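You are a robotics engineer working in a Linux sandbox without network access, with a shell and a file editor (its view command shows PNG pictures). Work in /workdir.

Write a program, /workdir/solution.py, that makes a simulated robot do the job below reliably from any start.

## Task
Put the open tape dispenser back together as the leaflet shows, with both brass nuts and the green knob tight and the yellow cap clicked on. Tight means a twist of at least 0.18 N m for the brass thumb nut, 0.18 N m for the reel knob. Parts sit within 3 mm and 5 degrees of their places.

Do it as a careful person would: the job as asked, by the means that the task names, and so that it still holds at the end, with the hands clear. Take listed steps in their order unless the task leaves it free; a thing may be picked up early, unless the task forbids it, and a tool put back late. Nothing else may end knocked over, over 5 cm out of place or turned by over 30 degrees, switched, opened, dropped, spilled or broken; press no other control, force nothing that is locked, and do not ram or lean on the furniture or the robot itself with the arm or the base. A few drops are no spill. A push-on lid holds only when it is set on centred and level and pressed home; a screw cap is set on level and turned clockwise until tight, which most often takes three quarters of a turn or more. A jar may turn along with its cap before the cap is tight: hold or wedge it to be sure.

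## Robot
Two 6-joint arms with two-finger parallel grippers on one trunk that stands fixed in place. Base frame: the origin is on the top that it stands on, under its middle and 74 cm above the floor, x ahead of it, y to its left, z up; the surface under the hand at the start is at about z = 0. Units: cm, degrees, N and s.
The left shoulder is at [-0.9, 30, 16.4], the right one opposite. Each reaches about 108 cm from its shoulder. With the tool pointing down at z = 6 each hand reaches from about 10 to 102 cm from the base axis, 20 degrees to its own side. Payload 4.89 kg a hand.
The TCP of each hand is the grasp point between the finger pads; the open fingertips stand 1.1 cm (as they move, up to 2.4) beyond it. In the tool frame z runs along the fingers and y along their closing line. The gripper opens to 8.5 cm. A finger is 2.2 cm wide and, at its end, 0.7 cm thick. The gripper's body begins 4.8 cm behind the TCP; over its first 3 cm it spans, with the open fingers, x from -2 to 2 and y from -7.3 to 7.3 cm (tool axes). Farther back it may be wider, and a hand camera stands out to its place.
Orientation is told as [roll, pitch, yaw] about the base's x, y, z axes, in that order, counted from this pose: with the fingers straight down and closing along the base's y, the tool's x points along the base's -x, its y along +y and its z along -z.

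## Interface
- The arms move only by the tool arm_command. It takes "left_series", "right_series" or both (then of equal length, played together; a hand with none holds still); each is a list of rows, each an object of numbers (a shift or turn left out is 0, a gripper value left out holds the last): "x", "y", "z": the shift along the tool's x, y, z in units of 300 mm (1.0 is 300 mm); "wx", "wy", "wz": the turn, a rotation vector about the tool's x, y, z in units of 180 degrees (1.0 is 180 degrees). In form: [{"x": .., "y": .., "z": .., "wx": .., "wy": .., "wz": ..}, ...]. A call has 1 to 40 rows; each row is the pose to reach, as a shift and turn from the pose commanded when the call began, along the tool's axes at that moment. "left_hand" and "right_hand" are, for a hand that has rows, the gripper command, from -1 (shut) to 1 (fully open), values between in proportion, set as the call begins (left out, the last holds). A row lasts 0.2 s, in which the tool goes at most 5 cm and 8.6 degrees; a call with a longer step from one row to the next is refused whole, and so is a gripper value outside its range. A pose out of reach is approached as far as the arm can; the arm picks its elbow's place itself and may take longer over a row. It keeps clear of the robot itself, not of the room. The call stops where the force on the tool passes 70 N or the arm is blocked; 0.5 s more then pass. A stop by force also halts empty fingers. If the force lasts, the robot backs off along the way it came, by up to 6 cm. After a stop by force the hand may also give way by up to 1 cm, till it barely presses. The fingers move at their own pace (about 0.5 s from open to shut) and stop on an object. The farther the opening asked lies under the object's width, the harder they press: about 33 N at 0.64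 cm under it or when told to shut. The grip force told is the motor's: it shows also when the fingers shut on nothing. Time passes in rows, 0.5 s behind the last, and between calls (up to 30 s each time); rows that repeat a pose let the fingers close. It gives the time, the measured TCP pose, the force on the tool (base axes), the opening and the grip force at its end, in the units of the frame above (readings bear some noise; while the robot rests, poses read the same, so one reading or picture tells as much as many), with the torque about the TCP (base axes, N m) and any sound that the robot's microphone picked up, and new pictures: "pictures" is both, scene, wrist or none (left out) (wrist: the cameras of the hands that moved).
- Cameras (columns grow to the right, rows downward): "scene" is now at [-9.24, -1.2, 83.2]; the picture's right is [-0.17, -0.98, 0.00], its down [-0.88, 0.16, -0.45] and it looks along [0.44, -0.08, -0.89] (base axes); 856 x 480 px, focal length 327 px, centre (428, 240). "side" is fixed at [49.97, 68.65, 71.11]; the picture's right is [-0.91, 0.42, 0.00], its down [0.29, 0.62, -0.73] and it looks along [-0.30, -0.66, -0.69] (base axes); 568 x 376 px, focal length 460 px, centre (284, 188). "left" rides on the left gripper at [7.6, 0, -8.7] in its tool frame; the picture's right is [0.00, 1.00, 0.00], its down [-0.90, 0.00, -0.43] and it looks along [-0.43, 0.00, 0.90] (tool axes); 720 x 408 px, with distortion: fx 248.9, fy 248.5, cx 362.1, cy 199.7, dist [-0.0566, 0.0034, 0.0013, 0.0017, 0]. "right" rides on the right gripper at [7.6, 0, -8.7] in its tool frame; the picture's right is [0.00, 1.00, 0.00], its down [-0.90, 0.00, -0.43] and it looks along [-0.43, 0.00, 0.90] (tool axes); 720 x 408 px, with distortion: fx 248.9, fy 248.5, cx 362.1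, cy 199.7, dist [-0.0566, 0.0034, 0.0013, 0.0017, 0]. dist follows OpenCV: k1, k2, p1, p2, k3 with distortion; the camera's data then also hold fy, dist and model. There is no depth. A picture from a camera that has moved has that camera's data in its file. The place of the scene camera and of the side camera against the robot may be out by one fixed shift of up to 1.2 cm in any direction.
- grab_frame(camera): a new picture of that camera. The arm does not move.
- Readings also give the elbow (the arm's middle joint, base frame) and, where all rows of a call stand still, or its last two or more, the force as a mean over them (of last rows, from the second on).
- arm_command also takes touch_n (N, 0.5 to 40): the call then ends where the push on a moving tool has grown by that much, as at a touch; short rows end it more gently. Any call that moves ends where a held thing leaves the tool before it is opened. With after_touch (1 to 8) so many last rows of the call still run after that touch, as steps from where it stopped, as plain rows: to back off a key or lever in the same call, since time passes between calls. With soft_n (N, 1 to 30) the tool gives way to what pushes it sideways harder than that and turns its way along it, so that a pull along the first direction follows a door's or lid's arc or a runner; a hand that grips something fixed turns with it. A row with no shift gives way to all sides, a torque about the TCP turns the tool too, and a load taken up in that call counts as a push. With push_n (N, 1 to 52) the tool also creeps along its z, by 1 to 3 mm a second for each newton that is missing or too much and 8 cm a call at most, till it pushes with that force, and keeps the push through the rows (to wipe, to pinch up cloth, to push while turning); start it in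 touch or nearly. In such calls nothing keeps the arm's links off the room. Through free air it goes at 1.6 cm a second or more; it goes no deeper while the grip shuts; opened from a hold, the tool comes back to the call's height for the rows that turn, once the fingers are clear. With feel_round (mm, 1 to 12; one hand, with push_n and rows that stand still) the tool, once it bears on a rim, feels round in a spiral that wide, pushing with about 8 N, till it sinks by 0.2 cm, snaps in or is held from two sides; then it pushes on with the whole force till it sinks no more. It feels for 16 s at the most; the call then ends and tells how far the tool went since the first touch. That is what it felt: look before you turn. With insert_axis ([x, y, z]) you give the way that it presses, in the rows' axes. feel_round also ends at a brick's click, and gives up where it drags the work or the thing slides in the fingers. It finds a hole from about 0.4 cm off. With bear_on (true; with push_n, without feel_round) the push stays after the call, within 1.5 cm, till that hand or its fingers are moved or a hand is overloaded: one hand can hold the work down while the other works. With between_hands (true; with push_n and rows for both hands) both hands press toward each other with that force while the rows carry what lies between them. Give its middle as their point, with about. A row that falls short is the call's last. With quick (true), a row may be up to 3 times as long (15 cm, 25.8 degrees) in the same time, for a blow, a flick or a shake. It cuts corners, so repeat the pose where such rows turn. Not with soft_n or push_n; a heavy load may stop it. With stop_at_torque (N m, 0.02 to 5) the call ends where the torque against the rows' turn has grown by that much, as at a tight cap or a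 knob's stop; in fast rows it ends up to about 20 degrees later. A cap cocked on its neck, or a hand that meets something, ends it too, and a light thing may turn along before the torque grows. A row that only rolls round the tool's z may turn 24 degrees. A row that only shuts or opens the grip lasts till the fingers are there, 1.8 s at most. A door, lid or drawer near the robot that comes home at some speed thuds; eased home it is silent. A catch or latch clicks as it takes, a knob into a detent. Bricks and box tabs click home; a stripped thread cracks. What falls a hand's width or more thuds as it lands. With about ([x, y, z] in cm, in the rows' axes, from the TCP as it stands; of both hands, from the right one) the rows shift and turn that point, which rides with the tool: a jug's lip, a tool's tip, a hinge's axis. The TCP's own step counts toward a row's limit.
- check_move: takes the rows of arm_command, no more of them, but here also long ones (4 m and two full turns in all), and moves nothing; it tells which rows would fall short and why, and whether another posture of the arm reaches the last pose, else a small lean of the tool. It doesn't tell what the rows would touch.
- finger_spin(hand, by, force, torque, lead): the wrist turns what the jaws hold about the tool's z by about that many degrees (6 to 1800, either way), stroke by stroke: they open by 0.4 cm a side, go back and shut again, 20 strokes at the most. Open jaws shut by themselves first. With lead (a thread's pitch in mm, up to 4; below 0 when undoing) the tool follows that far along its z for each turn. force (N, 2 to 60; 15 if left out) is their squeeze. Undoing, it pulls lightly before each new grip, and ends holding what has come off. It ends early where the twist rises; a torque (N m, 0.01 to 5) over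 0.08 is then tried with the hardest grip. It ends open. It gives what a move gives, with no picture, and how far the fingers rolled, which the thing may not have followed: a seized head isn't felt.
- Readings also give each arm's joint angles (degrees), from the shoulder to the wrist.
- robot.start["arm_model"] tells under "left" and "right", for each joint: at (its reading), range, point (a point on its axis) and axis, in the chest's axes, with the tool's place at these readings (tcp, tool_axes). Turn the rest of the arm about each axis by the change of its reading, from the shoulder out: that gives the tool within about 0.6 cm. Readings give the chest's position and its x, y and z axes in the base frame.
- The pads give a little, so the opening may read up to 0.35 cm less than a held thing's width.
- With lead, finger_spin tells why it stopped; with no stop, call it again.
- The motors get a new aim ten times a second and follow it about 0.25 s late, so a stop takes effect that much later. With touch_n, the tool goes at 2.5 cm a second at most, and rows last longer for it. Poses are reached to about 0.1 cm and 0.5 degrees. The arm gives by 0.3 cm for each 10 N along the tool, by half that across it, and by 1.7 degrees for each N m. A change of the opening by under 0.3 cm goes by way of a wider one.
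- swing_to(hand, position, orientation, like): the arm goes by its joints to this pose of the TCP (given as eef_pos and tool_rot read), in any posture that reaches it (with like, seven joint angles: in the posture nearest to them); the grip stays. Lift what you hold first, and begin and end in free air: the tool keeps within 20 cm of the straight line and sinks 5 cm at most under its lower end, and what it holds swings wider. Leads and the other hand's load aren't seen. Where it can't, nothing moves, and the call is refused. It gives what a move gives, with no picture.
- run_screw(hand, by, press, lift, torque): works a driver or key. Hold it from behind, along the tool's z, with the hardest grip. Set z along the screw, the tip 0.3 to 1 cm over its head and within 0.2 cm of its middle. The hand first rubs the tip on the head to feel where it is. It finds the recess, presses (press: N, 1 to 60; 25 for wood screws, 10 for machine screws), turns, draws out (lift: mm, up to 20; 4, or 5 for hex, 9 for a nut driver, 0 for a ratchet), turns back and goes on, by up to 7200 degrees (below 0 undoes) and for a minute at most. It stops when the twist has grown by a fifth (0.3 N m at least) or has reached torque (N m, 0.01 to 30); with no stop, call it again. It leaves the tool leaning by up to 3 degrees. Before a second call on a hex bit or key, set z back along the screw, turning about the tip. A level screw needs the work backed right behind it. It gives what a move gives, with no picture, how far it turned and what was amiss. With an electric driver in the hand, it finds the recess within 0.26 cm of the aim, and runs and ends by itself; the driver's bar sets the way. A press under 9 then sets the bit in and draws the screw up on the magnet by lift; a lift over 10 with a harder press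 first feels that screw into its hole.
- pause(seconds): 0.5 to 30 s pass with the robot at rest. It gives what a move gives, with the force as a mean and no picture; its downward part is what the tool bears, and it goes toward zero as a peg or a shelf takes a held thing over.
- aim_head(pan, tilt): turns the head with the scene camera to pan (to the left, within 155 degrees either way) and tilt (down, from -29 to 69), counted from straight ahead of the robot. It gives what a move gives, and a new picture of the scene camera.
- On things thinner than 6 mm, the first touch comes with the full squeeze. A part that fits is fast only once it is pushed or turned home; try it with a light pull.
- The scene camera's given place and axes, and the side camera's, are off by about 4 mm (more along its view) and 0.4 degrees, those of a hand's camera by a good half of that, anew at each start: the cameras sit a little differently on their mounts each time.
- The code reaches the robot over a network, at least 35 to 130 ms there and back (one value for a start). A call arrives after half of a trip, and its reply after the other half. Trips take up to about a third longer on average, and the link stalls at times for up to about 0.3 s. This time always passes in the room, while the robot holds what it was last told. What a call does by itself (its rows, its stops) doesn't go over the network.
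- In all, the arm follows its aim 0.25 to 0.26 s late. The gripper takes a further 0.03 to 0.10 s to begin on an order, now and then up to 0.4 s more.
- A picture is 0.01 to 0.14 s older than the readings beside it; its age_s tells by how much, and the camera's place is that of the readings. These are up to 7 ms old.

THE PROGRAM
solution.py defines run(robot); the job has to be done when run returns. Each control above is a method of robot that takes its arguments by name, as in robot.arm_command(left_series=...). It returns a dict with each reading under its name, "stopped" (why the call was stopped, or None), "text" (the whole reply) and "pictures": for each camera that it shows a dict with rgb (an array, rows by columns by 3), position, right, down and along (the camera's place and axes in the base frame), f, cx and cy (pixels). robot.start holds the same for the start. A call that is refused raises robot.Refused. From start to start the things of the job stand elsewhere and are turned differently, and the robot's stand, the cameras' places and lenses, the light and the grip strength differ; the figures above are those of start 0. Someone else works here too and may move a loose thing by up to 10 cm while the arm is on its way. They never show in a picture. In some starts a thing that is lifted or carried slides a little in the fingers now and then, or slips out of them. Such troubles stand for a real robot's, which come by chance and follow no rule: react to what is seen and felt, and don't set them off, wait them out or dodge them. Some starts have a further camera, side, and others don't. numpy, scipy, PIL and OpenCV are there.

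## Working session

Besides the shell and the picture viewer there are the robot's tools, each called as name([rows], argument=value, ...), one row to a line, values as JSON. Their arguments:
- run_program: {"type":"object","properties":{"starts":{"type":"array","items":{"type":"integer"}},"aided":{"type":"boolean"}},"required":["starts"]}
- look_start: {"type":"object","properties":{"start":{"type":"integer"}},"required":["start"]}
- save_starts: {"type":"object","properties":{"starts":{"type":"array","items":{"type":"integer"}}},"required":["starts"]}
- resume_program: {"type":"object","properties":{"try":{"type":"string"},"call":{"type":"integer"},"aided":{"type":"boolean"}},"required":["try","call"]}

Start 0 reads:
time: 0.0
left_eef_pos: [56.08, -2.22, 30.44]
left_tool_rot: [0.0, 0.0, 0.0]
left_force: [0.4, 0.6, -0.6]
left_ft_torque: [-0.02, 0.0, 0.0]
left_gripper_width: 8.52
left_grip_force: 0.1
left_joint angles: [29.9, 22.5, 0.0, 69.0, 91.5, 90.0, 29.9]
left_elbow: [19.66, 33.15, 55.73]
right_eef_pos: [46.73, -53.52, 36.35]
right_tool_rot: [0.0, -0.1, 0.0]
right_force: [-0.2, -0.2, -0.4]
right_ft_torque: [-0.01, -0.04, 0.0]
right_gripper_width: 8.52
right_grip_force: 0.0
right_joint angles: [-34.3, -12.2, 0.0, 98.4, 86.2, 90.0, -34.3]
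right_elbow: [-0.98, -36.44, 57.97]
chest position: [-0.02, 0.01, 16.41]
chest axes: [[1.0, 0.0004, 0.0], [-0.0004, 1.0, 0.0], [0.0, 0.0, 1.0]]
head pan, tilt: [-10.1, 63.3]
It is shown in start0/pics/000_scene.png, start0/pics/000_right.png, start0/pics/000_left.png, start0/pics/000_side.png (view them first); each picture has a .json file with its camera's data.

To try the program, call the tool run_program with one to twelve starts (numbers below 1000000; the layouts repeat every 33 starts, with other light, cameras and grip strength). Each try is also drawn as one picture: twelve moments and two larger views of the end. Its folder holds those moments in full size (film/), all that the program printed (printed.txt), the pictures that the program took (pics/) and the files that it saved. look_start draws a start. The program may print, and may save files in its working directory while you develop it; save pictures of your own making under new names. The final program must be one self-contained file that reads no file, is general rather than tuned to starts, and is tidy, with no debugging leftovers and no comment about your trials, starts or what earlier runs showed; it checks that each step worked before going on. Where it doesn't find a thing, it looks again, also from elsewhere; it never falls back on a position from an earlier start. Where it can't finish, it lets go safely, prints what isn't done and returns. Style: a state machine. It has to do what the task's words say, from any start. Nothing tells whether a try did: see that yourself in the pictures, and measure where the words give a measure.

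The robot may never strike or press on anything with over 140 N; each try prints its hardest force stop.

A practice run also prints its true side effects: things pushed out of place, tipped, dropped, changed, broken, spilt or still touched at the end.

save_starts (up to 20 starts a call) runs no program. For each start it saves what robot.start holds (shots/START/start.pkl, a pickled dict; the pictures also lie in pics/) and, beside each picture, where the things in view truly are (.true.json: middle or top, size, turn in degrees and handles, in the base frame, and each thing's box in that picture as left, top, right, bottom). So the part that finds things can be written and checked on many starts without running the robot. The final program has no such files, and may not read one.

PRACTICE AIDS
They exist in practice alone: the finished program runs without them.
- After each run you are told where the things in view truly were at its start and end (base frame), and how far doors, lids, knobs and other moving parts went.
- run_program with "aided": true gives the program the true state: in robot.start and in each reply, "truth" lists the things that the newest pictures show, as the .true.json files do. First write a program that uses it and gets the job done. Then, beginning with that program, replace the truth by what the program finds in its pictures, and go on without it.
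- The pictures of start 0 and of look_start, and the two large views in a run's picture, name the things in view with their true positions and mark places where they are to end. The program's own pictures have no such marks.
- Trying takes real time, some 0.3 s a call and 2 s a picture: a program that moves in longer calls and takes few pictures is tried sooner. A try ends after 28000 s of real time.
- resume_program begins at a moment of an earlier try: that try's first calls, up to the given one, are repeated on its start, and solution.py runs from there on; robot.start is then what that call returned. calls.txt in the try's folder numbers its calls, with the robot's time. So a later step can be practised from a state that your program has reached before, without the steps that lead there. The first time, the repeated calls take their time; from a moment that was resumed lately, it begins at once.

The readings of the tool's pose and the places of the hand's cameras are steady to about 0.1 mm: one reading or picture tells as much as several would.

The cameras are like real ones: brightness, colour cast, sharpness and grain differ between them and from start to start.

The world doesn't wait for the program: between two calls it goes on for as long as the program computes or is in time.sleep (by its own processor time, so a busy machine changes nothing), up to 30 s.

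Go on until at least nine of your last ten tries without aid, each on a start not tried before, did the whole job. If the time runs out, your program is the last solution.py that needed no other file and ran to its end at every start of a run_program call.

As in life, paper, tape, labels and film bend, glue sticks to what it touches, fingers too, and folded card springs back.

```bash
cd /workdir; ls -laR . | head -60; cat start0/pics/*.json; nproc; free -g
```

```text
.:
total 16
drwxr-xr-x  4 agent agent 4096 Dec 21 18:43 .
drwxr-xr-x 22 root  root  4096 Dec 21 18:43 ..
drwxr-xr-x  2 agent agent 4096 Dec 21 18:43 pics
drwxr-xr-x  3 agent agent 4096 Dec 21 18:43 start0

./pics:
total 8
drwxr-xr-x 2 agent agent 4096 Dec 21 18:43 .
drwxr-xr-x 4 agent agent 4096 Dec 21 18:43 ..

./start0:
total 12
drwxr-xr-x 3 agent agent 4096 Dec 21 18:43 .
drwxr-xr-x 4 agent agent 4096 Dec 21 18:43 ..
drwxr-xr-x 2 agent agent 4096 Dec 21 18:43 pics

./start0/pics:
total 1632
drwxr-xr-x 2 agent agent   4096 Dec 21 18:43 .
drwxr-xr-x 3 agent agent   4096 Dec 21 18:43 ..
-rw-r--r-- 1 agent agent    266 Jan  1  1970 000_left.json
-rw-r--r-- 1 agent agent 384012 Jan  1  1970 000_left.png
-rw-r--r-- 1 agent agent    271 Jan  1  1970 000_right.json
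-rw-r--r-- 1 agent agent 364213 Jan  1  1970 000_right.png
-rw-r--r-- 1 agent agent    194 Jan  1  1970 000_scene.json
-rw-r--r-- 1 agent agent 559991 Jan  1  1970 000_scene.png
-rw-r--r-- 1 agent agent    194 Jan  1  1970 000_side.json
-rw-r--r-- 1 agent agent 333579 Jan  1  1970 000_side.png
{"position": [48.5, -2.24, 39.08], "right": [-0.0007, 1.0, -0.0002], "down": [0.9028, 0.0008, 0.43], "along": [0.43, 0.0002, -0.9028], "f": 248.9, "cx": 362.1, "cy": 199.7, "fy": 248.5, "dist": [-0.0566, 0.0034, 0.0013, 0.0017, 0], "model": "radial", "age_s": 0.118}{"position": [39.08, -53.54, 44.98], "right": [-0.0003, 1.0, 0.0001], "down": [0.9024, 0.0002, 0.4309], "along": [0.4309, 0.0002, -0.9024], "f": 248.9, "cx": 362.1, "cy": 199.7, "fy": 248.5, "dist": [-0.0566, 0.0034, 0.0013, 0.0017, 0], "model": "radial", "age_s": 0.134}{"position": [-9.24, -1.2, 83.2], "right": [-0.1744, -0.9847, 0.0], "down": [-0.8799, 0.1559, -0.4489], "along": [0.4421, -0.0783, -0.8936], "f": 326.8, "cx": 428.0, "cy": 240.0, "age_s": 0.106}{"position": [49.97, 68.65, 71.11], "right": [-0.9092, 0.4164, 0.0], "down": [0.2859, 0.6242, -0.7271], "along": [-0.3028, -0.661, -0.6866], "f": 459.8, "cx": 284.0, "cy": 188.0, "age_s": 0.131}2
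               total        used        free      shared  buff/cache   available
Mem:               3           0           3           0           0           3
Swap:              0           0           0
```

View /workdir/start0/pics/000_scene.png

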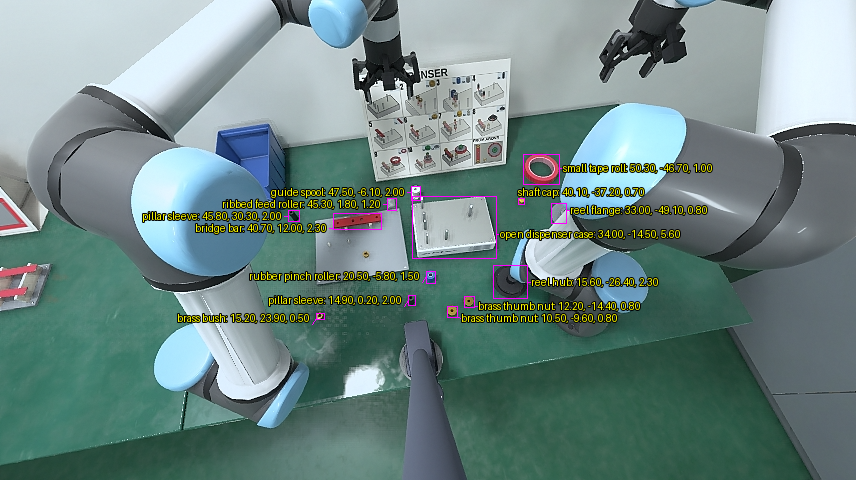

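View /workdir/start0/pics/000_right.png

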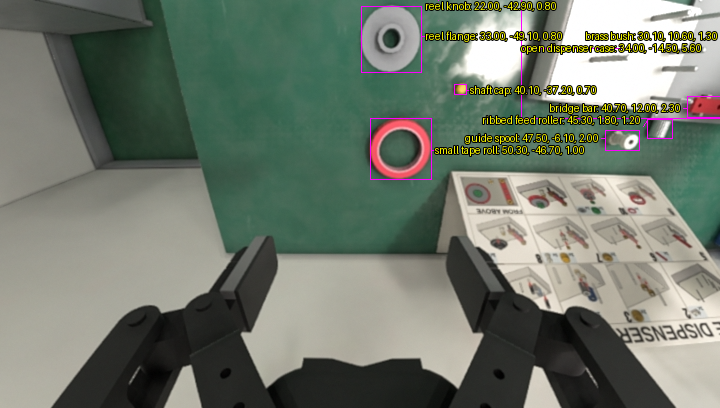

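View /workdir/start0/pics/000_left.png

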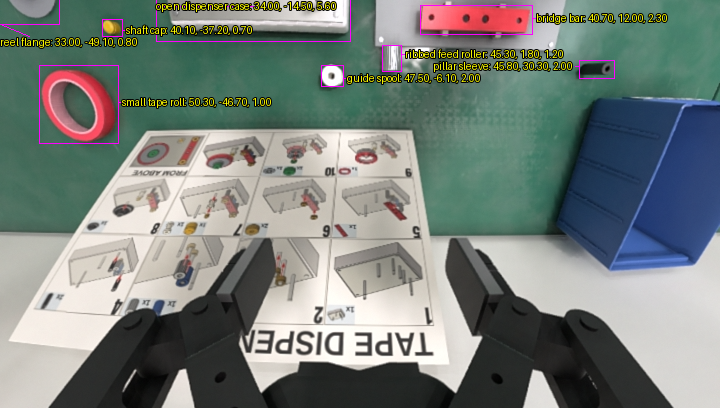

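View /workdir/start0/pics/000_side.png

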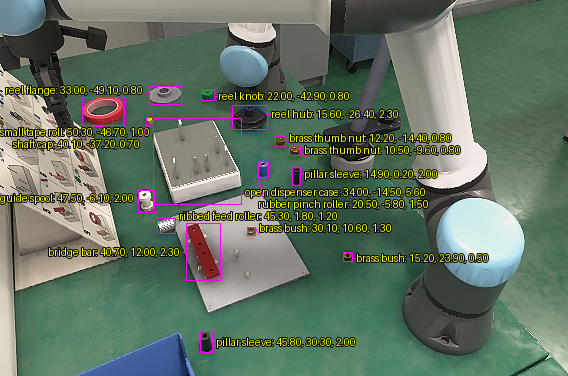

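save_starts(starts=[0,1,2,3,4,5,6,7,8,9,10,11,12,13,14,15,16,17,18,19])

```text
shots/0: start.pkl, pics/000_scene.true.json, pics/000_right.true.json, pics/000_left.true.json, pics/000_side.true.json
shots/1: start.pkl, pics/000_scene.true.json, pics/000_right.true.json, pics/000_left.true.json, pics/000_side.true.json
shots/2: start.pkl, pics/000_scene.true.json, pics/000_right.true.json, pics/000_left.true.json, pics/000_side.true.json
shots/3: start.pkl, pics/000_scene.true.json, pics/000_right.true.json, pics/000_left.true.json, pics/000_side.true.json
shots/4: start.pkl, pics/000_scene.true.json, pics/000_right.true.json, pics/000_left.true.json, pics/000_side.true.json
shots/5: start.pkl, pics/000_scene.true.json, pics/000_right.true.json, pics/000_left.true.json, pics/000_side.true.json
shots/6: start.pkl, pics/000_scene.true.json, pics/000_right.true.json, pics/000_left.true.json, pics/000_side.true.json
shots/7: start.pkl, pics/000_scene.true.json, pics/000_right.true.json, pics/000_left.true.json, pics/000_side.true.json
shots/8: start.pkl, pics/000_scene.true.json, pics/000_right.true.json, pics/000_left.true.json, pics/000_side.true.json
shots/9: start.pkl, pics/000_scene.true.json, pics/000_right.true.json, pics/000_left.true.json, pics/000_side.true.json
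shots/10: start.pkl, pics/000_scene.true.json, pics/000_right.true.json, pics/000_left.true.json, pics/000_side.true.json
shots/11: start.pkl, pics/000_scene.true.json, pics/000_right.true.json, pics/000_left.true.json, pics/000_side.true.json
shots/12: start.pkl, pics/000_scene.true.json, pics/000_right.true.json, pics/000_left.true.json, pics/000_side.true.json
shots/13: start.pkl, pics/000_scene.true.json, pics/000_right.true.json, pics/000_left.true.json, pics/000_side.true.json
shots/14: start.pkl, pics/000_scene.true.json, pics/000_right.true.json, pics/000_left.true.json, pics/000_side.true.json
shots/15: start.pkl, pics/000_scene.true.json, pics/000_right.true.json, pics/000_left.true.json, pics/000_side.true.json
shots/16: start.pkl, pics/000_scene.true.json, pics/000_right.true.json, pics/000_left.true.json, pics/000_side.true.json
shots/17: start.pkl, pics/000_scene.true.json, pics/000_right.true.json, pics/000_left.true.json, pics/000_side.true.json
shots/18: start.pkl, pics/000_scene.true.json, pics/000_right.true.json, pics/000_left.true.json, pics/000_side.true.json
shots/19: start.pkl, pics/000_scene.true.json, pics/000_right.true.json, pics/000_left.true.json, pics/000_side.true.json
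```

save_starts(starts=[20,21,22,23,24,25,26,27,28,29,30,31,32])

```text
shots/20: start.pkl, pics/000_scene.true.json, pics/000_right.true.json, pics/000_left.true.json, pics/000_side.true.json
shots/21: start.pkl, pics/000_scene.true.json, pics/000_right.true.json, pics/000_left.true.json, pics/000_side.true.json
shots/22: start.pkl, pics/000_scene.true.json, pics/000_right.true.json, pics/000_left.true.json, pics/000_side.true.json
shots/23: start.pkl, pics/000_scene.true.json, pics/000_right.true.json, pics/000_left.true.json, pics/000_side.true.json
shots/24: start.pkl, pics/000_scene.true.json, pics/000_right.true.json, pics/000_left.true.json, pics/000_side.true.json
shots/25: start.pkl, pics/000_scene.true.json, pics/000_right.true.json, pics/000_left.true.json, pics/000_side.true.json
shots/26: start.pkl, pics/000_scene.true.json, pics/000_right.true.json, pics/000_left.true.json, pics/000_side.true.json
shots/27: start.pkl, pics/000_scene.true.json, pics/000_right.true.json, pics/000_left.true.json, pics/000_side.true.json
shots/28: start.pkl, pics/000_scene.true.json, pics/000_right.true.json, pics/000_left.true.json, pics/000_side.true.json
shots/29: start.pkl, pics/000_scene.true.json, pics/000_right.true.json, pics/000_left.true.json, pics/000_side.true.json
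shots/30: start.pkl, pics/000_scene.true.json, pics/000_right.true.json, pics/000_left.true.json, pics/000_side.true.json
shots/31: start.pkl, pics/000_scene.true.json, pics/000_right.true.json, pics/000_left.true.json, pics/000_side.true.json
shots/32: start.pkl, pics/000_scene.true.json, pics/000_right.true.json, pics/000_left.true.json, pics/000_side.true.json
```

```bash
cd /workdir; ls shots/0 shots/0/pics; cat shots/0/pics/000_scene.true.json; echo; python3 -c "
import pickle
d=pickle.load(open('shots/0/start.pkl','rb'))
for k,v in d.items():
    if k=='pictures':
        for c,p in v.items(): print(c,{a:(b if a!='rgb' else b.shape) for a,b in p.items()})
    else: print(k,repr(v))
"; python3 -V; python3 -c "import cv2,scipy,numpy; print(cv2.__version__,scipy.__version__,numpy.__version__)"; pip list 2>/dev/null
```

```text
shots/0:
pics
start.pkl

shots/0/pics:
000_left.json
000_left.png
000_left.true.json
000_right.json
000_right.png
000_right.true.json
000_scene.json
000_scene.png
000_scene.true.json
000_side.json
000_side.png
000_side.true.json
{"time_s": 0.0, "things": [{"name": "open dispenser case", "centre": [34.0, -14.5, 5.6], "size": [21.6, 15.4, 11.1], "yaw": -93.0, "tilt": 0, "foot_top_z": [0.0, 11.1], "box": [412, 196, 496, 258]}, {"name": "brass bush", "centre": [30.1, 10.6, 1.3], "size": [1.6, 1.6, 0.9], "yaw": -6.0, "tilt": 0, "foot_top_z": [0.8, 1.7]}, {"name": "pillar sleeve", "centre": [45.8, 30.3, 2.0], "size": [1.6, 1.6, 4.0], "yaw": 55.0, "tilt": 0, "foot_top_z": [0.0, 4.0], "box": [288, 210, 299, 221]}, {"name": "brass bush", "centre": [15.2, 23.9, 0.5], "size": [1.6, 1.6, 0.9], "yaw": -153.0, "tilt": 0, "foot_top_z": [0.0, 0.9], "box": [316, 313, 324, 319]}, {"name": "pillar sleeve", "centre": [14.9, 0.2, 2.0], "size": [1.6, 1.6, 4.0], "yaw":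 136.0, "tilt": 0, "foot_top_z": [0.0, 4.0], "box": [408, 295, 415, 305]}, {"name": "ribbed feed roller", "centre": [45.3, 1.8, 1.2], "size": [2.4, 2.4, 3.0], "yaw": 90.0, "tilt": 90, "foot_top_z": [-0.3, 2.6], "box": [387, 198, 396, 210]}, {"name": "rubber pinch roller", "centre": [20.5, -5.8, 1.5], "size": [2.4, 2.4, 3.0], "yaw": -11.0, "tilt": 0, "foot_top_z": [0.0, 3.0], "box": [426, 271, 435, 283]}, {"name": "bridge bar", "centre": [40.7, 12.0, 2.3], "size": [2.6, 13.6, 0.6], "yaw": 0.0, "tilt": 0, "foot_top_z": [2.0, 2.6], "box": [333, 213, 381, 229]}, {"name": "guide spool", "centre": [47.5, -6.1, 2.0], "size": [2.6, 2.6, 3.9], "yaw": -128.0, "tilt": 0, "foot_top_z": [0.0, 3.9], "box": [411, 186, 420, 200]}, {"name": "reel hub", "centre": [15.6, -26.4, 2.3], "size": [9.2, 9.2, 4.6], "yaw": -110.0, "tilt": 0, "foot_top_z": [0.0, 4.6], "box": [493, 265, 527, 298]}, {"name": "small tape roll", "centre": [50.3, -46.7, 1.0], "size": [10.6, 10.6, 2.0], "yaw": 9.0, "tilt": 0, "foot_top_z": [0.0, 2.0], "box": [523, 154, 559, 184]}, {"name": "reel flange", "centre": [33.0, -49.1, 0.8], "size": [9.2, 9.2, 1.5], "yaw": -124.0, "tilt": 0, "foot_top_z": [0.0, 1.5], "box": [551, 203, 566, 223]}, {"name": "brass thumb nut", "centre": [10.5, -9.6, 0.8], "size": [2.6, 2.6, 1.5], "yaw": -176.0, "tilt": 0, "foot_top_z": [0.0, 1.5], "box": [447, 306, 457, 317]}, {"name": "brass thumb nut", "centre": [12.2, -14.4, 0.8], "size": [2.6, 2.6, 1.5], "yaw": -52.0, "tilt": 0, "foot_top_z": [0.0, 1.5], "box": [464, 296, 474, 307]}, {"name": "shaft cap", "centre": [40.1, -37.2, 0.7], "size": [1.6, 1.6, 1.4], "yaw": 19.0, "tilt": 0, "foot_top_z": [0.0, 1.5], "box": [518, 198, 524, 204]}, {"name": "reel knob", "centre": [22.0, -42.9, 0.8], "size": [3.5, 3.5, 1.6], "yaw": -119.0, "tilt": 0, "foot_top_z":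 [0.0, 1.6]}]}
stopped None
text 'time: 0.0\nleft_eef_pos: [56.08, -2.22, 30.44]\nleft_tool_rot: [0.0, 0.0, 0.0]\nleft_force: [0.4, 0.6, -0.6]\nleft_ft_torque: [-0.02, 0.0, 0.0]\nleft_gripper_width: 8.52\nleft_grip_force: 0.1\nleft_joint angles: [29.9, 22.5, 0.0, 69.0, 91.5, 90.0, 29.9]\nleft_elbow: [19.66, 33.15, 55.73]\nright_eef_pos: [46.73, -53.52, 36.35]\nright_tool_rot: [0.0, -0.1, 0.0]\nright_force: [-0.2, -0.2, -0.4]\nright_ft_torque: [-0.01, -0.04, 0.0]\nright_gripper_width: 8.52\nright_grip_force: 0.0\nright_joint angles: [-34.3, -12.2, 0.0, 98.4, 86.2, 90.0, -34.3]\nright_elbow: [-0.98, -36.44, 57.97]\nchest position: [-0.02, 0.01, 16.41]\nchest axes: [[1.0, 0.0004, 0.0], [-0.0004, 1.0, 0.0], [0.0, 0.0, 1.0]]\nhead pan, tilt: [-10.1, 63.3]'
time 0.0
left_eef_pos [56.08, -2.22, 30.44]
left_tool_rot [0.0, 0.0, 0.0]
left_force [0.4, 0.6, -0.6]
left_ft_torque [-0.02, 0.0, 0.0]
left_gripper_width 8.52
left_grip_force 0.1
left_joint angles [29.9, 22.5, 0.0, 69.0, 91.5, 90.0, 29.9]
left_elbow [19.66, 33.15, 55.73]
right_eef_pos [46.73, -53.52, 36.35]
right_tool_rot [0.0, -0.1, 0.0]
right_force [-0.2, -0.2, -0.4]
right_ft_torque [-0.01, -0.04, 0.0]
right_gripper_width 8.52
right_grip_force 0.0
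right_joint angles [-34.3, -12.2, 0.0, 98.4, 86.2, 90.0, -34.3]
right_elbow [-0.98, -36.44, 57.97]
chest position [-0.02, 0.01, 16.41]
chest axes [[1.0, 0.0004, 0.0], [-0.0004, 1.0, 0.0], [0.0, 0.0, 1.0]]
head pan, tilt [-10.1, 63.3]
scene {'position': array([-9.24, -1.2 , 83.2 ]), 'right': array([-0.1744, -0.9847,  0.    ]), 'down': array([-0.8799,  0.1559, -0.4489]), 'along': array([ 0.4421, -0.0783, -0.8936]), 'f': 326.8, 'cx': 428.0, 'cy': 240.0, 'age_s': 0.106, 'rgb': (480, 856, 3)}
right {'position': array([ 39.08, -53.54,  44.98]), 'right': array([-3.e-04,  1.e+00,  1.e-04]), 'down': array([9.024e-01, 2.000e-04, 4.309e-01]), 'along': array([ 4.309e-01,  2.000e-04, -9.024e-01]), 'f': 248.9, 'cx': 362.1, 'cy': 199.7, 'fy': 248.5, 'dist': array([-0.0566,  0.0034,  0.0013,  0.0017,  0.    ]), 'model': 'radial', 'age_s': 0.134, 'rgb': (408, 720, 3)}
left {'position': array([48.5 , -2.24, 39.08]), 'right': array([-7.e-04,  1.e+00, -2.e-04]), 'down': array([9.028e-01, 8.000e-04, 4.300e-01]), 'along': array([ 4.300e-01,  2.000e-04, -9.028e-01]), 'f': 248.9, 'cx': 362.1, 'cy': 199.7, 'fy': 248.5, 'dist': array([-0.0566,  0.0034,  0.0013,  0.0017,  0.    ]), 'model': 'radial', 'age_s': 0.118, 'rgb': (408, 720, 3)}
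side {'position': array([49.97, 68.65, 71.11]), 'right': array([-0.9092,  0.4164,  0.    ]), 'down': array([ 0.2859,  0.6242, -0.7271]), 'along': array([-0.3028, -0.661 , -0.6866]), 'f': 459.8, 'cx': 284.0, 'cy': 188.0, 'age_s': 0.131, 'rgb': (376, 568, 3)}
arm_model {'left': {'at': [29.89, 22.49, 0.0, 68.99, 91.5, 90.0, 29.92], 'range': [[-170.0, 170.0], [-95.0, 112.0], [0.0, 0.0], [2.0, 164.0], [-66.0, 273.0], [-170.0, 170.0], [-175.0, 175.0]], 'point': [[6.0, 42.0, 0.0], [-0.88, 30.04, 0.0], [-0.88, 30.04, 0.0], [19.75, 33.29, 39.27], [53.72, 13.76, 38.25], [47.39, 2.75, 38.25], [56.06, -2.24, 28.26]], 'axis': [[0.0, 0.0, -1.0], [0.4984, 0.867, 0.0], [0.0, 0.0, 0.0], [0.4984, 0.867, 0.0], [-0.4984, -0.867, 0.0], [0.867, -0.4984, 0.0002], [-0.0001, 0.0002, 1.0]], 'slides': [False, False, False, False, False, False, False], 'tcp': [56.06, -2.24, 14.05], 'tool_axes': [[-1.0, -0.0004, -0.0001], [-0.0004, 1.0, -0.0002], [0.0001, -0.0002, -1.0]]}, 'right': {'at': [-34.31, -12.23, 0.0, 98.41, 86.23, 89.97, -34.32], 'range': [[-170.0, 170.0], [-95.0, 112.0], [0.0, 0.0], [2.0, 164.0], [-66.0, 273.0], [-170.0, 170.0], [-175.0, 175.0]], 'point': [[6.0, -42.0, 0.0], [13.78, -30.6, 0.0], [13.78, -30.6, 0.0], [-1.04, -36.35, 41.54], [31.26, -58.4, 44.15], [38.42, -47.91, 44.15], [46.69, -53.54, 34.16]], 'axis': [[0.0, 0.0, 1.0], [0.5637, 0.826, 0.0], [0.0, 0.0, 0.0], [0.5637, 0.826, 0.0], [-0.5637, -0.826, 0.0], [-0.826, 0.5637, -0.0008], [0.001, -0.0001, -1.0]], 'slides': [False, False, False, False, False, False, False], 'tcp': [46.71, -53.54, 19.95], 'tool_axes': [[-1.0, -0.0001, -0.001], [-0.0001, 1.0, -0.0001], [0.001, -0.0001, -1.0]]}}
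Python 3.13.15
4.12.0 1.16.1 2.3.5
```

```bash
cd /workdir; python3 - <<'E'
import json,glob,pickle
import numpy as np
from PIL import Image
for s in range(33):
    d=pickle.load(open(f'shots/{s}/start.pkl','rb'))
    T={}
    L=[]
    for f in glob.glob(f'shots/{s}/pics/*.true.json'):
        for t in json.load(open(f))['things']:
            T[(t['name'],tuple(t['centre']))]=t
    print('==',s,list(d['pictures']),d['left_eef_pos'],d['right_eef_pos'],d['head pan, tilt'],d['chest position'],d['arm_model']['left']['point'][0],d['arm_model']['right']['point'][0])
    if s<6:
      for k in sorted(T): t=T[k]; print('   ',t['name'],t['centre'],t['size'],t['yaw'],t['tilt'],t['foot_top_z'])
ims=[Image.open(f'shots/{s}/pics/000_scene.png').crop((150,40,750,400)) for s in range(33)]
for k in range(3):
    W=Image.new('RGB',(600*3,360*4))
    for i,im in enumerate(ims[k*12:k*12+12]): W.paste(im,((i%3)*600,(i//3)*360))
    W.save(f'pics/m{k}.png')
E
```

```text
== 0 ['scene', 'right', 'left', 'side'] [56.08, -2.22, 30.44] [46.73, -53.52, 36.35] [-10.1, 63.3] [-0.02, 0.01, 16.41] [6.0, 42.0, 0.0] [6.0, -42.0, 0.0]
    brass bush [15.2, 23.9, 0.5] [1.6, 1.6, 0.9] -153.0 0 [0.0, 0.9]
    brass bush [30.1, 10.6, 1.3] [1.6, 1.6, 0.9] -6.0 0 [0.8, 1.7]
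    brass thumb nut [10.5, -9.6, 0.8] [2.6, 2.6, 1.5] -176.0 0 [0.0, 1.5]
    brass thumb nut [12.2, -14.4, 0.8] [2.6, 2.6, 1.5] -52.0 0 [0.0, 1.5]
    bridge bar [40.7, 12.0, 2.3] [2.6, 13.6, 0.6] 0.0 0 [2.0, 2.6]
    guide spool [47.5, -6.1, 2.0] [2.6, 2.6, 3.9] -128.0 0 [0.0, 3.9]
    open dispenser case [34.0, -14.5, 5.6] [21.6, 15.4, 11.1] -93.0 0 [0.0, 11.1]
    pillar sleeve [14.9, 0.2, 2.0] [1.6, 1.6, 4.0] 136.0 0 [0.0, 4.0]
    pillar sleeve [45.8, 30.3, 2.0] [1.6, 1.6, 4.0] 55.0 0 [0.0, 4.0]
    reel flange [33.0, -49.1, 0.8] [9.2, 9.2, 1.5] -124.0 0 [0.0, 1.5]
    reel hub [15.6, -26.4, 2.3] [9.2, 9.2, 4.6] -110.0 0 [0.0, 4.6]
    reel knob [22.0, -42.9, 0.8] [3.5, 3.5, 1.6] -119.0 0 [0.0, 1.6]
    ribbed feed roller [45.3, 1.8, 1.2] [2.4, 2.4, 3.0] 90.0 90 [-0.3, 2.6]
    rubber pinch roller [20.5, -5.8, 1.5] [2.4, 2.4, 3.0] -11.0 0 [0.0, 3.0]
    shaft cap [40.1, -37.2, 0.7] [1.6, 1.6, 1.4] 19.0 0 [0.0, 1.5]
    small tape roll [50.3, -46.7, 1.0] [10.6, 10.6, 2.0] 9.0 0 [0.0, 2.0]
== 1 ['scene', 'right', 'left', 'side'] [30.28, 77.56, 27.85] [38.47, 5.21, 31.61] [25.2, 63.8] [0.01, 0.01, 16.41] [6.0, 42.0, 0.0] [6.0, -42.0, 0.0]
    brass bush [6.5, 28.9, 0.5] [1.6, 1.6, 0.9] 120.0 0 [0.0, 0.9]
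    brass bush [34.1, 40.2, 1.3] [1.6, 1.6, 0.9] 136.0 0 [0.8, 1.7]
    brass thumb nut [34.9, 59.3, 0.8] [2.6, 2.6, 1.5] 55.0 0 [0.0, 1.5]
    brass thumb nut [47.1, 16.2, 0.8] [2.6, 2.6, 1.5] -82.0 0 [0.0, 1.5]
    bridge bar [40.7, 42.0, 2.3] [2.6, 13.6, 0.6] 0.0 0 [2.0, 2.6]
    guide spool [17.9, 11.3, 2.0] [2.6, 2.6, 3.9] 101.0 0 [0.0, 3.9]
    open dispenser case [34.4, 13.0, 5.6] [21.6, 15.4, 11.1] -94.0 0 [0.0, 11.1]
    pillar sleeve [17.5, 23.8, 2.0] [1.6, 1.6, 4.0] 47.0 0 [0.0, 4.0]
    pillar sleeve [20.2, 35.1, 2.0] [1.6, 1.6, 4.0] -37.0 0 [0.0, 4.0]
    reel flange [15.8, -15.4, 0.8] [9.2, 9.2, 1.5] -169.0 0 [0.0, 1.5]
    reel hub [39.9, -6.9, 2.3] [9.2, 9.2, 4.6] -90.0 0 [0.0, 4.6]
    reel knob [29.2, -17.4, 0.8] [3.5, 3.5, 1.6] 38.0 0 [0.0, 1.6]
    ribbed feed roller [15.6, 54.2, 1.5] [2.4, 2.4, 3.0] -141.0 0 [0.0, 3.0]
    rubber pinch roller [18.7, 18.2, 1.5] [2.4, 2.4, 3.0] 140.0 0 [0.0, 3.0]
    shaft cap [31.5, -7.0, 0.7] [1.6, 1.6, 1.4] 80.0 0 [0.0, 1.5]
    small tape roll [42.1, -21.4, 1.0] [10.6, 10.6, 2.0] 16.0 0 [0.0, 2.0]
== 2 ['scene', 'right', 'left', 'side'] [54.32, 14.07, 27.0] [48.65, -27.92, 30.94] [-11.6, 64.4] [0.01, -0.0, 16.39] [6.0, 42.0, 0.0] [6.0, -42.0, 0.0]
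    brass bush [12.2, -11.3, 0.5] [1.6, 1.6, 0.9] -110.0 0 [0.0, 0.9]
    brass bush [15.9, 14.3, 0.5] [1.6, 1.6, 0.9] 45.0 0 [0.0, 0.9]
    brass thumb nut [28.6, 18.7, 1.6] [2.6, 2.6, 1.5] -147.0 0 [0.8, 2.3]
    brass thumb nut [45.1, 31.2, 0.8] [2.6, 2.6, 1.5] 21.0 0 [0.0, 1.5]
    bridge bar [35.7, 22.0, 2.3] [2.6, 13.6, 0.6] 0.0 0 [2.0, 2.6]
    guide spool [18.1, 5.6, 2.0] [2.6, 2.6, 3.9] 126.0 0 [0.0, 3.9]
    open dispenser case [30.0, -7.1, 5.6] [21.6, 15.4, 11.1] -89.0 0 [0.0, 11.1]
    pillar sleeve [8.6, 18.6, 2.0] [1.6, 1.6, 4.0] -30.0 0 [0.0, 4.0]
    pillar sleeve [17.9, -2.5, 2.0] [1.6, 1.6, 4.0] -91.0 0 [0.0, 4.0]
    reel flange [34.2, -41.9, 0.8] [9.2, 9.2, 1.5] 14.0 0 [0.0, 1.5]
    reel hub [54.1, -32.2, 2.3] [9.2, 9.2, 4.6] -118.0 0 [0.0, 4.6]
    reel knob [42.5, 5.3, 0.8] [3.5, 3.5, 1.6] -119.0 0 [0.0, 1.6]
    ribbed feed roller [33.6, 11.4, 2.3] [2.4, 2.4, 3.0] 89.0 0 [0.8, 3.8]
    rubber pinch roller [19.0, -7.0, 1.5] [2.4, 2.4, 3.0] 84.0 0 [0.0, 3.0]
    shaft cap [42.9, -15.3, 0.7] [1.6, 1.6, 1.4] 59.0 0 [0.0, 1.5]
    small tape roll [4.9, -20.4, 1.0] [10.6, 10.6, 2.0] -103.0 0 [0.0, 2.0]
== 3 ['scene', 'right', 'left', 'side'] [57.6, 42.8, 30.15] [55.95, -4.08, 28.39] [11.7, 65.7] [0.01, -0.02, 16.4] [6.0, 42.0, 0.0] [6.0, -42.0, 0.0]
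    brass bush [34.6, 27.5, 1.3] [1.6, 1.6, 0.9] 179.0 0 [0.8, 1.7]
    brass bush [44.6, 50.0, 0.5] [1.6, 1.6, 0.9] 14.0 0 [0.0, 0.9]
    brass thumb nut [24.7, 21.1, 1.6] [2.6, 2.6, 1.5] -49.0 0 [0.8, 2.3]
    brass thumb nut [27.1, -13.4, 0.8] [2.6, 2.6, 1.5] 140.0 0 [0.0, 1.5]
    bridge bar [40.7, 32.0, 2.3] [2.6, 13.6, 0.6] 0.0 0 [2.0, 2.6]
    guide spool [46.3, 8.9, 2.0] [2.6, 2.6, 3.9] -108.0 0 [0.0, 3.9]
    open dispenser case [33.6, 4.1, 5.6] [21.6, 15.4, 11.1] -91.0 0 [0.0, 11.1]
    pillar sleeve [19.0, 21.9, 2.0] [1.6, 1.6, 4.0] -67.0 0 [0.0, 4.0]
    pillar sleeve [29.3, 34.4, 2.8] [1.6, 1.6, 4.0] -114.0 0 [0.8, 4.8]
    reel flange [13.3, -5.3, 0.8] [9.2, 9.2, 1.5] -84.0 0 [0.0, 1.5]
    reel hub [43.5, -17.1, 2.3] [9.2, 9.2, 4.6] -84.0 0 [0.0, 4.6]
    reel knob [49.6, 19.5, 0.8] [3.5, 3.5, 1.6] -65.0 0 [0.0, 1.6]
    ribbed feed roller [30.3, 43.6, 2.3] [2.4, 2.4, 3.0] 39.0 0 [0.8, 3.8]
    rubber pinch roller [36.1, 47.5, 1.2] [2.4, 2.4, 3.0] 10.0 90 [-0.1, 2.5]
    shaft cap [21.7, 8.9, 0.7] [1.6, 1.6, 1.4] 50.0 0 [0.0, 1.5]
    small tape roll [41.0, -30.5, 1.0] [10.6, 10.6, 2.0] -19.0 0 [0.0, 2.0]
== 4 ['scene', 'right', 'left', 'side'] [63.46, 7.27, 30.13] [47.64, -39.94, 33.1] [-7.9, 62.6] [0.0, -0.0, 16.4] [6.0, 42.0, 0.0] [6.0, -42.0, 0.0]
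    brass bush [41.5, 0.5, 0.5] [1.6, 1.6, 0.9] -83.0 0 [0.0, 0.9]
    brass bush [48.0, 4.1, 0.5] [1.6, 1.6, 0.9] -126.0 0 [0.0, 0.9]
    brass thumb nut [9.7, -3.9, 0.8] [2.6, 2.6, 1.5] -168.0 0 [0.0, 1.5]
    brass thumb nut [24.6, 28.8, 1.6] [2.6, 2.6, 1.5] 132.0 0 [0.8, 2.3]
    bridge bar [40.7, 17.0, 2.3] [2.6, 13.6, 0.6] 0.0 0 [2.0, 2.6]
    guide spool [51.5, -52.0, 2.0] [2.6, 2.6, 3.9] 174.0 0 [0.0, 3.9]
    open dispenser case [38.1, -10.7, 5.6] [21.6, 15.4, 11.1] -180.0 0 [0.0, 11.1]
    pillar sleeve [15.4, -8.8, 2.0] [1.6, 1.6, 4.0] 34.0 0 [0.0, 4.0]
    pillar sleeve [31.2, 29.0, 2.8] [1.6, 1.6, 4.0] -100.0 0 [0.8, 4.8]
    reel flange [26.7, -48.5, 0.8] [9.2, 9.2, 1.5] 87.0 0 [0.0, 1.5]
    reel hub [27.6, -30.0, 2.3] [9.2, 9.2, 4.6] -106.0 0 [0.0, 4.6]
    reel knob [17.9, -31.4, 0.8] [3.5, 3.5, 1.6] 46.0 0 [0.0, 1.6]
    ribbed feed roller [19.7, 14.2, 1.5] [2.4, 2.4, 3.0] -144.0 0 [0.0, 3.0]
    rubber pinch roller [30.0, 0.8, 1.5] [2.4, 2.4, 3.0] 23.0 0 [0.0, 3.0]
    shaft cap [27.3, -39.7, 0.7] [1.6, 1.6, 1.4] -97.0 0 [0.0, 1.5]
    small tape roll [49.9, -37.0, 1.0] [10.6, 10.6, 2.0] 155.0 0 [0.0, 2.0]
== 5 ['scene', 'right', 'left', 'side'] [50.44, 47.16, 29.17] [55.52, -7.8, 29.88] [9.7, 64.3] [-0.03, -0.02, 16.39] [6.0, 42.0, 0.0] [6.0, -42.0, 0.0]
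    brass bush [51.2, 21.9, 0.5] [1.6, 1.6, 0.9] -56.0 0 [0.0, 0.9]
    brass thumb nut [11.0, 23.3, 0.8] [2.6, 2.6, 1.5] -19.0 0 [0.0, 1.5]
    brass thumb nut [45.1, 16.5, 0.8] [2.6, 2.6, 1.5] -17.0 0 [0.0, 1.5]
    bridge bar [40.7, 32.0, 2.3] [2.6, 13.6, 0.6] 0.0 0 [2.0, 2.6]
    dispenser leaflet [64.2, 5.0, 13.3] [42.0, 19.3, 26.5] -90.0 0 [0.0, 26.5]
    guide spool [33.7, 11.9, 2.0] [2.6, 2.6, 3.9] 170.0 0 [0.0, 3.9]
    open dispenser case [20.5, 0.0, 5.6] [21.6, 15.4, 11.1] -178.0 0 [0.0, 11.1]
    pillar sleeve [34.3, 7.7, 2.0] [1.6, 1.6, 4.0] 13.0 0 [0.0, 4.0]
    pillar sleeve [48.4, 30.4, 2.0] [1.6, 1.6, 4.0] 44.0 0 [0.0, 4.0]
    reel flange [16.4, -25.5, 0.8] [9.2, 9.2, 1.5] -169.0 0 [0.0, 1.5]
    reel hub [46.2, -5.4, 2.3] [9.2, 9.2, 4.6] -87.0 0 [0.0, 4.6]
    reel knob [34.9, -12.2, 0.8] [3.5, 3.5, 1.6] -95.0 0 [0.0, 1.6]
    ribbed feed roller [17.7, 45.1, 1.5] [2.4, 2.4, 3.0] -9.0 0 [0.0, 3.0]
    rubber pinch roller [25.9, 41.3, 2.3] [2.4, 2.4, 3.0] -75.0 0 [0.8, 3.8]
    shaft cap [46.4, 10.8, 0.7] [1.6, 1.6, 1.4] 71.0 0 [0.0, 1.5]
    small tape roll [45.2, -23.3, 1.0] [10.6, 10.6, 2.0] -93.0 0 [0.0, 2.0]
== 6 ['scene', 'right', 'left', 'side'] [64.09, 39.19, 32.42] [53.92, -15.52, 35.39] [-6.1, 66.1] [0.0, 0.01, 16.4] [6.0, 42.0, 0.0] [6.0, -42.0, 0.0]
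== 7 ['scene', 'right', 'left', 'side'] [55.26, 9.57, 28.02] [56.89, -40.55, 36.45] [-2.6, 60.8] [0.01, -0.02, 16.39] [6.0, 42.0, 0.0] [6.0, -42.0, 0.0]
== 8 ['scene', 'right', 'left', 'side'] [66.57, 19.36, 25.81] [53.29, -31.13, 29.26] [-5.9, 66.1] [0.01, 0.0, 16.4] [6.0, 42.0, 0.0] [6.0, -42.0, 0.0]
== 9 ['scene', 'right', 'left', 'side'] [54.55, 47.28, 34.09] [55.62, -7.34, 35.64] [-3.0, 62.5] [0.02, 0.01, 16.4] [6.0, 42.0, 0.0] [6.0, -42.0, 0.0]
== 10 ['scene', 'right', 'left', 'side'] [56.11, 43.71, 31.73] [55.4, -8.84, 30.77] [8.3, 65.8] [0.01, 0.01, 16.4] [6.0, 42.0, 0.0] [6.0, -42.0, 0.0]
== 11 ['scene', 'right', 'left', 'side'] [58.49, 35.19, 25.92] [54.59, -12.93, 35.11] [2.0, 65.8] [-0.01, 0.02, 16.42] [6.0, 42.0, 0.0] [6.0, -42.0, 0.0]
== 12 ['scene', 'right', 'left', 'side'] [56.09, 1.37, 33.78] [52.88, -48.14, 25.7] [-14.1, 64.4] [-0.0, -0.01, 16.42] [6.0, 42.0, 0.0] [6.0, -42.0, 0.0]
== 13 ['scene', 'right', 'left', 'side'] [55.27, 29.49, 28.39] [56.09, -20.57, 29.51] [-10.9, 63.1] [-0.0, 0.02, 16.41] [6.0, 42.0, 0.0] [6.0, -42.0, 0.0]
== 14 ['scene', 'right', 'left', 'side'] [61.11, 48.55, 35.89] [47.47, 0.86, 27.57] [1.3, 69.0] [0.02, 0.01, 16.39] [6.0, 42.0, 0.0] [6.0, -42.0, 0.0]
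== 15 ['scene', 'right', 'left', 'side'] [53.67, 16.33, 31.6] [53.8, -26.38, 26.3] [0.8, 62.9] [0.0, 0.01, 16.41] [6.0, 42.0, 0.0] [6.0, -42.0, 0.0]
== 16 ['scene', 'right', 'left', 'side'] [57.57, 20.32, 28.31] [55.42, -28.55, 29.23] [2.4, 64.5] [0.01, -0.0, 16.4] [6.0, 42.0, 0.0] [6.0, -42.0, 0.0]
== 17 ['scene', 'right', 'left', 'side'] [30.13, 77.46, 33.37] [38.44, 5.77, 30.46] [20.7, 67.4] [-0.01, -0.0, 16.41] [6.0, 42.0, 0.0] [6.0, -42.0, 0.0]
== 18 ['scene', 'right', 'left', 'side'] [62.61, 34.62, 32.82] [55.77, -6.2, 35.72] [2.4, 64.4] [0.02, -0.01, 16.4] [6.0, 42.0, 0.0] [6.0, -42.0, 0.0]
== 19 ['scene', 'right', 'left', 'side'] [59.3, 35.19, 25.86] [53.61, -16.54, 34.29] [2.5, 69.1] [0.02, 0.01, 16.41] [6.0, 42.0, 0.0] [6.0, -42.0, 0.0]
== 20 ['scene', 'right', 'left', 'side'] [61.6, 17.57, 27.92] [55.11, -33.11, 30.77] [-18.6, 64.1] [-0.02, 0.02, 16.4] [6.0, 42.0, 0.0] [6.0, -42.0, 0.0]
== 21 ['scene', 'right', 'left', 'side'] [54.61, 12.96, 31.0] [59.42, -30.48, 27.16] [-4.3, 61.9] [0.01, -0.01, 16.4] [6.0, 42.0, 0.0] [6.0, -42.0, 0.0]
== 22 ['scene', 'right', 'left', 'side'] [61.63, 32.17, 27.65] [53.83, -15.84, 30.13] [7.6, 63.9] [-0.01, -0.01, 16.41] [6.0, 42.0, 0.0] [6.0, -42.0, 0.0]
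== 23 ['scene', 'right', 'left', 'side'] [63.96, 10.11, 25.94] [44.81, -33.76, 35.11] [-18.4, 59.7] [-0.0, 0.01, 16.41] [6.0, 42.0, 0.0] [6.0, -42.0, 0.0]
== 24 ['scene', 'right', 'left', 'side'] [53.5, 16.99, 34.85] [54.1, -25.11, 31.52] [-0.1, 62.9] [0.0, 0.01, 16.4] [6.0, 42.0, 0.0] [6.0, -42.0, 0.0]
== 25 ['scene', 'right', 'left', 'side'] [66.74, 35.26, 29.78] [61.09, -16.53, 26.79] [-9.7, 66.8] [0.01, 0.02, 16.42] [6.0, 42.0, 0.0] [6.0, -42.0, 0.0]
== 26 ['scene', 'right', 'left', 'side'] [54.06, 15.02, 29.02] [51.88, -21.36, 34.01] [-1.4, 60.8] [-0.0, 0.01, 16.39] [6.0, 42.0, 0.0] [6.0, -42.0, 0.0]
== 27 ['scene', 'right', 'left', 'side'] [50.02, 25.38, 35.39] [53.34, -17.35, 34.2] [-3.3, 65.2] [0.01, -0.0, 16.4] [6.0, 42.0, 0.0] [6.0, -42.0, 0.0]
== 28 ['scene', 'right', 'left', 'side'] [57.08, 17.18, 29.8] [61.49, -34.9, 36.2] [4.6, 64.9] [0.01, -0.01, 16.41] [6.0, 42.0, 0.0] [6.0, -42.0, 0.0]
== 29 ['scene', 'right', 'left', 'side'] [51.59, 41.44, 35.38] [58.76, -10.46, 29.97] [7.0, 69.9] [0.0, 0.02, 16.4] [6.0, 42.0, 0.0] [6.0, -42.0, 0.0]
== 30 ['scene', 'right', 'left', 'side'] [50.59, 24.3, 35.51] [55.18, -25.28, 28.81] [-6.3, 64.9] [0.0, -0.02, 16.4] [6.0, 42.0, 0.0] [6.0, -42.0, 0.0]
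== 31 ['scene', 'right', 'left', 'side'] [53.71, 16.28, 26.61] [48.22, -28.68, 27.9] [1.4, 67.5] [0.02, -0.0, 16.4] [6.0, 42.0, 0.0] [6.0, -42.0, 0.0]
== 32 ['scene', 'right', 'left', 'side'] [52.98, 54.92, 26.23] [47.38, 3.01, 29.07] [7.8, 62.5] [-0.0, 0.0, 16.42] [6.0, 42.0, 0.0] [6.0, -42.0, 0.0]
```

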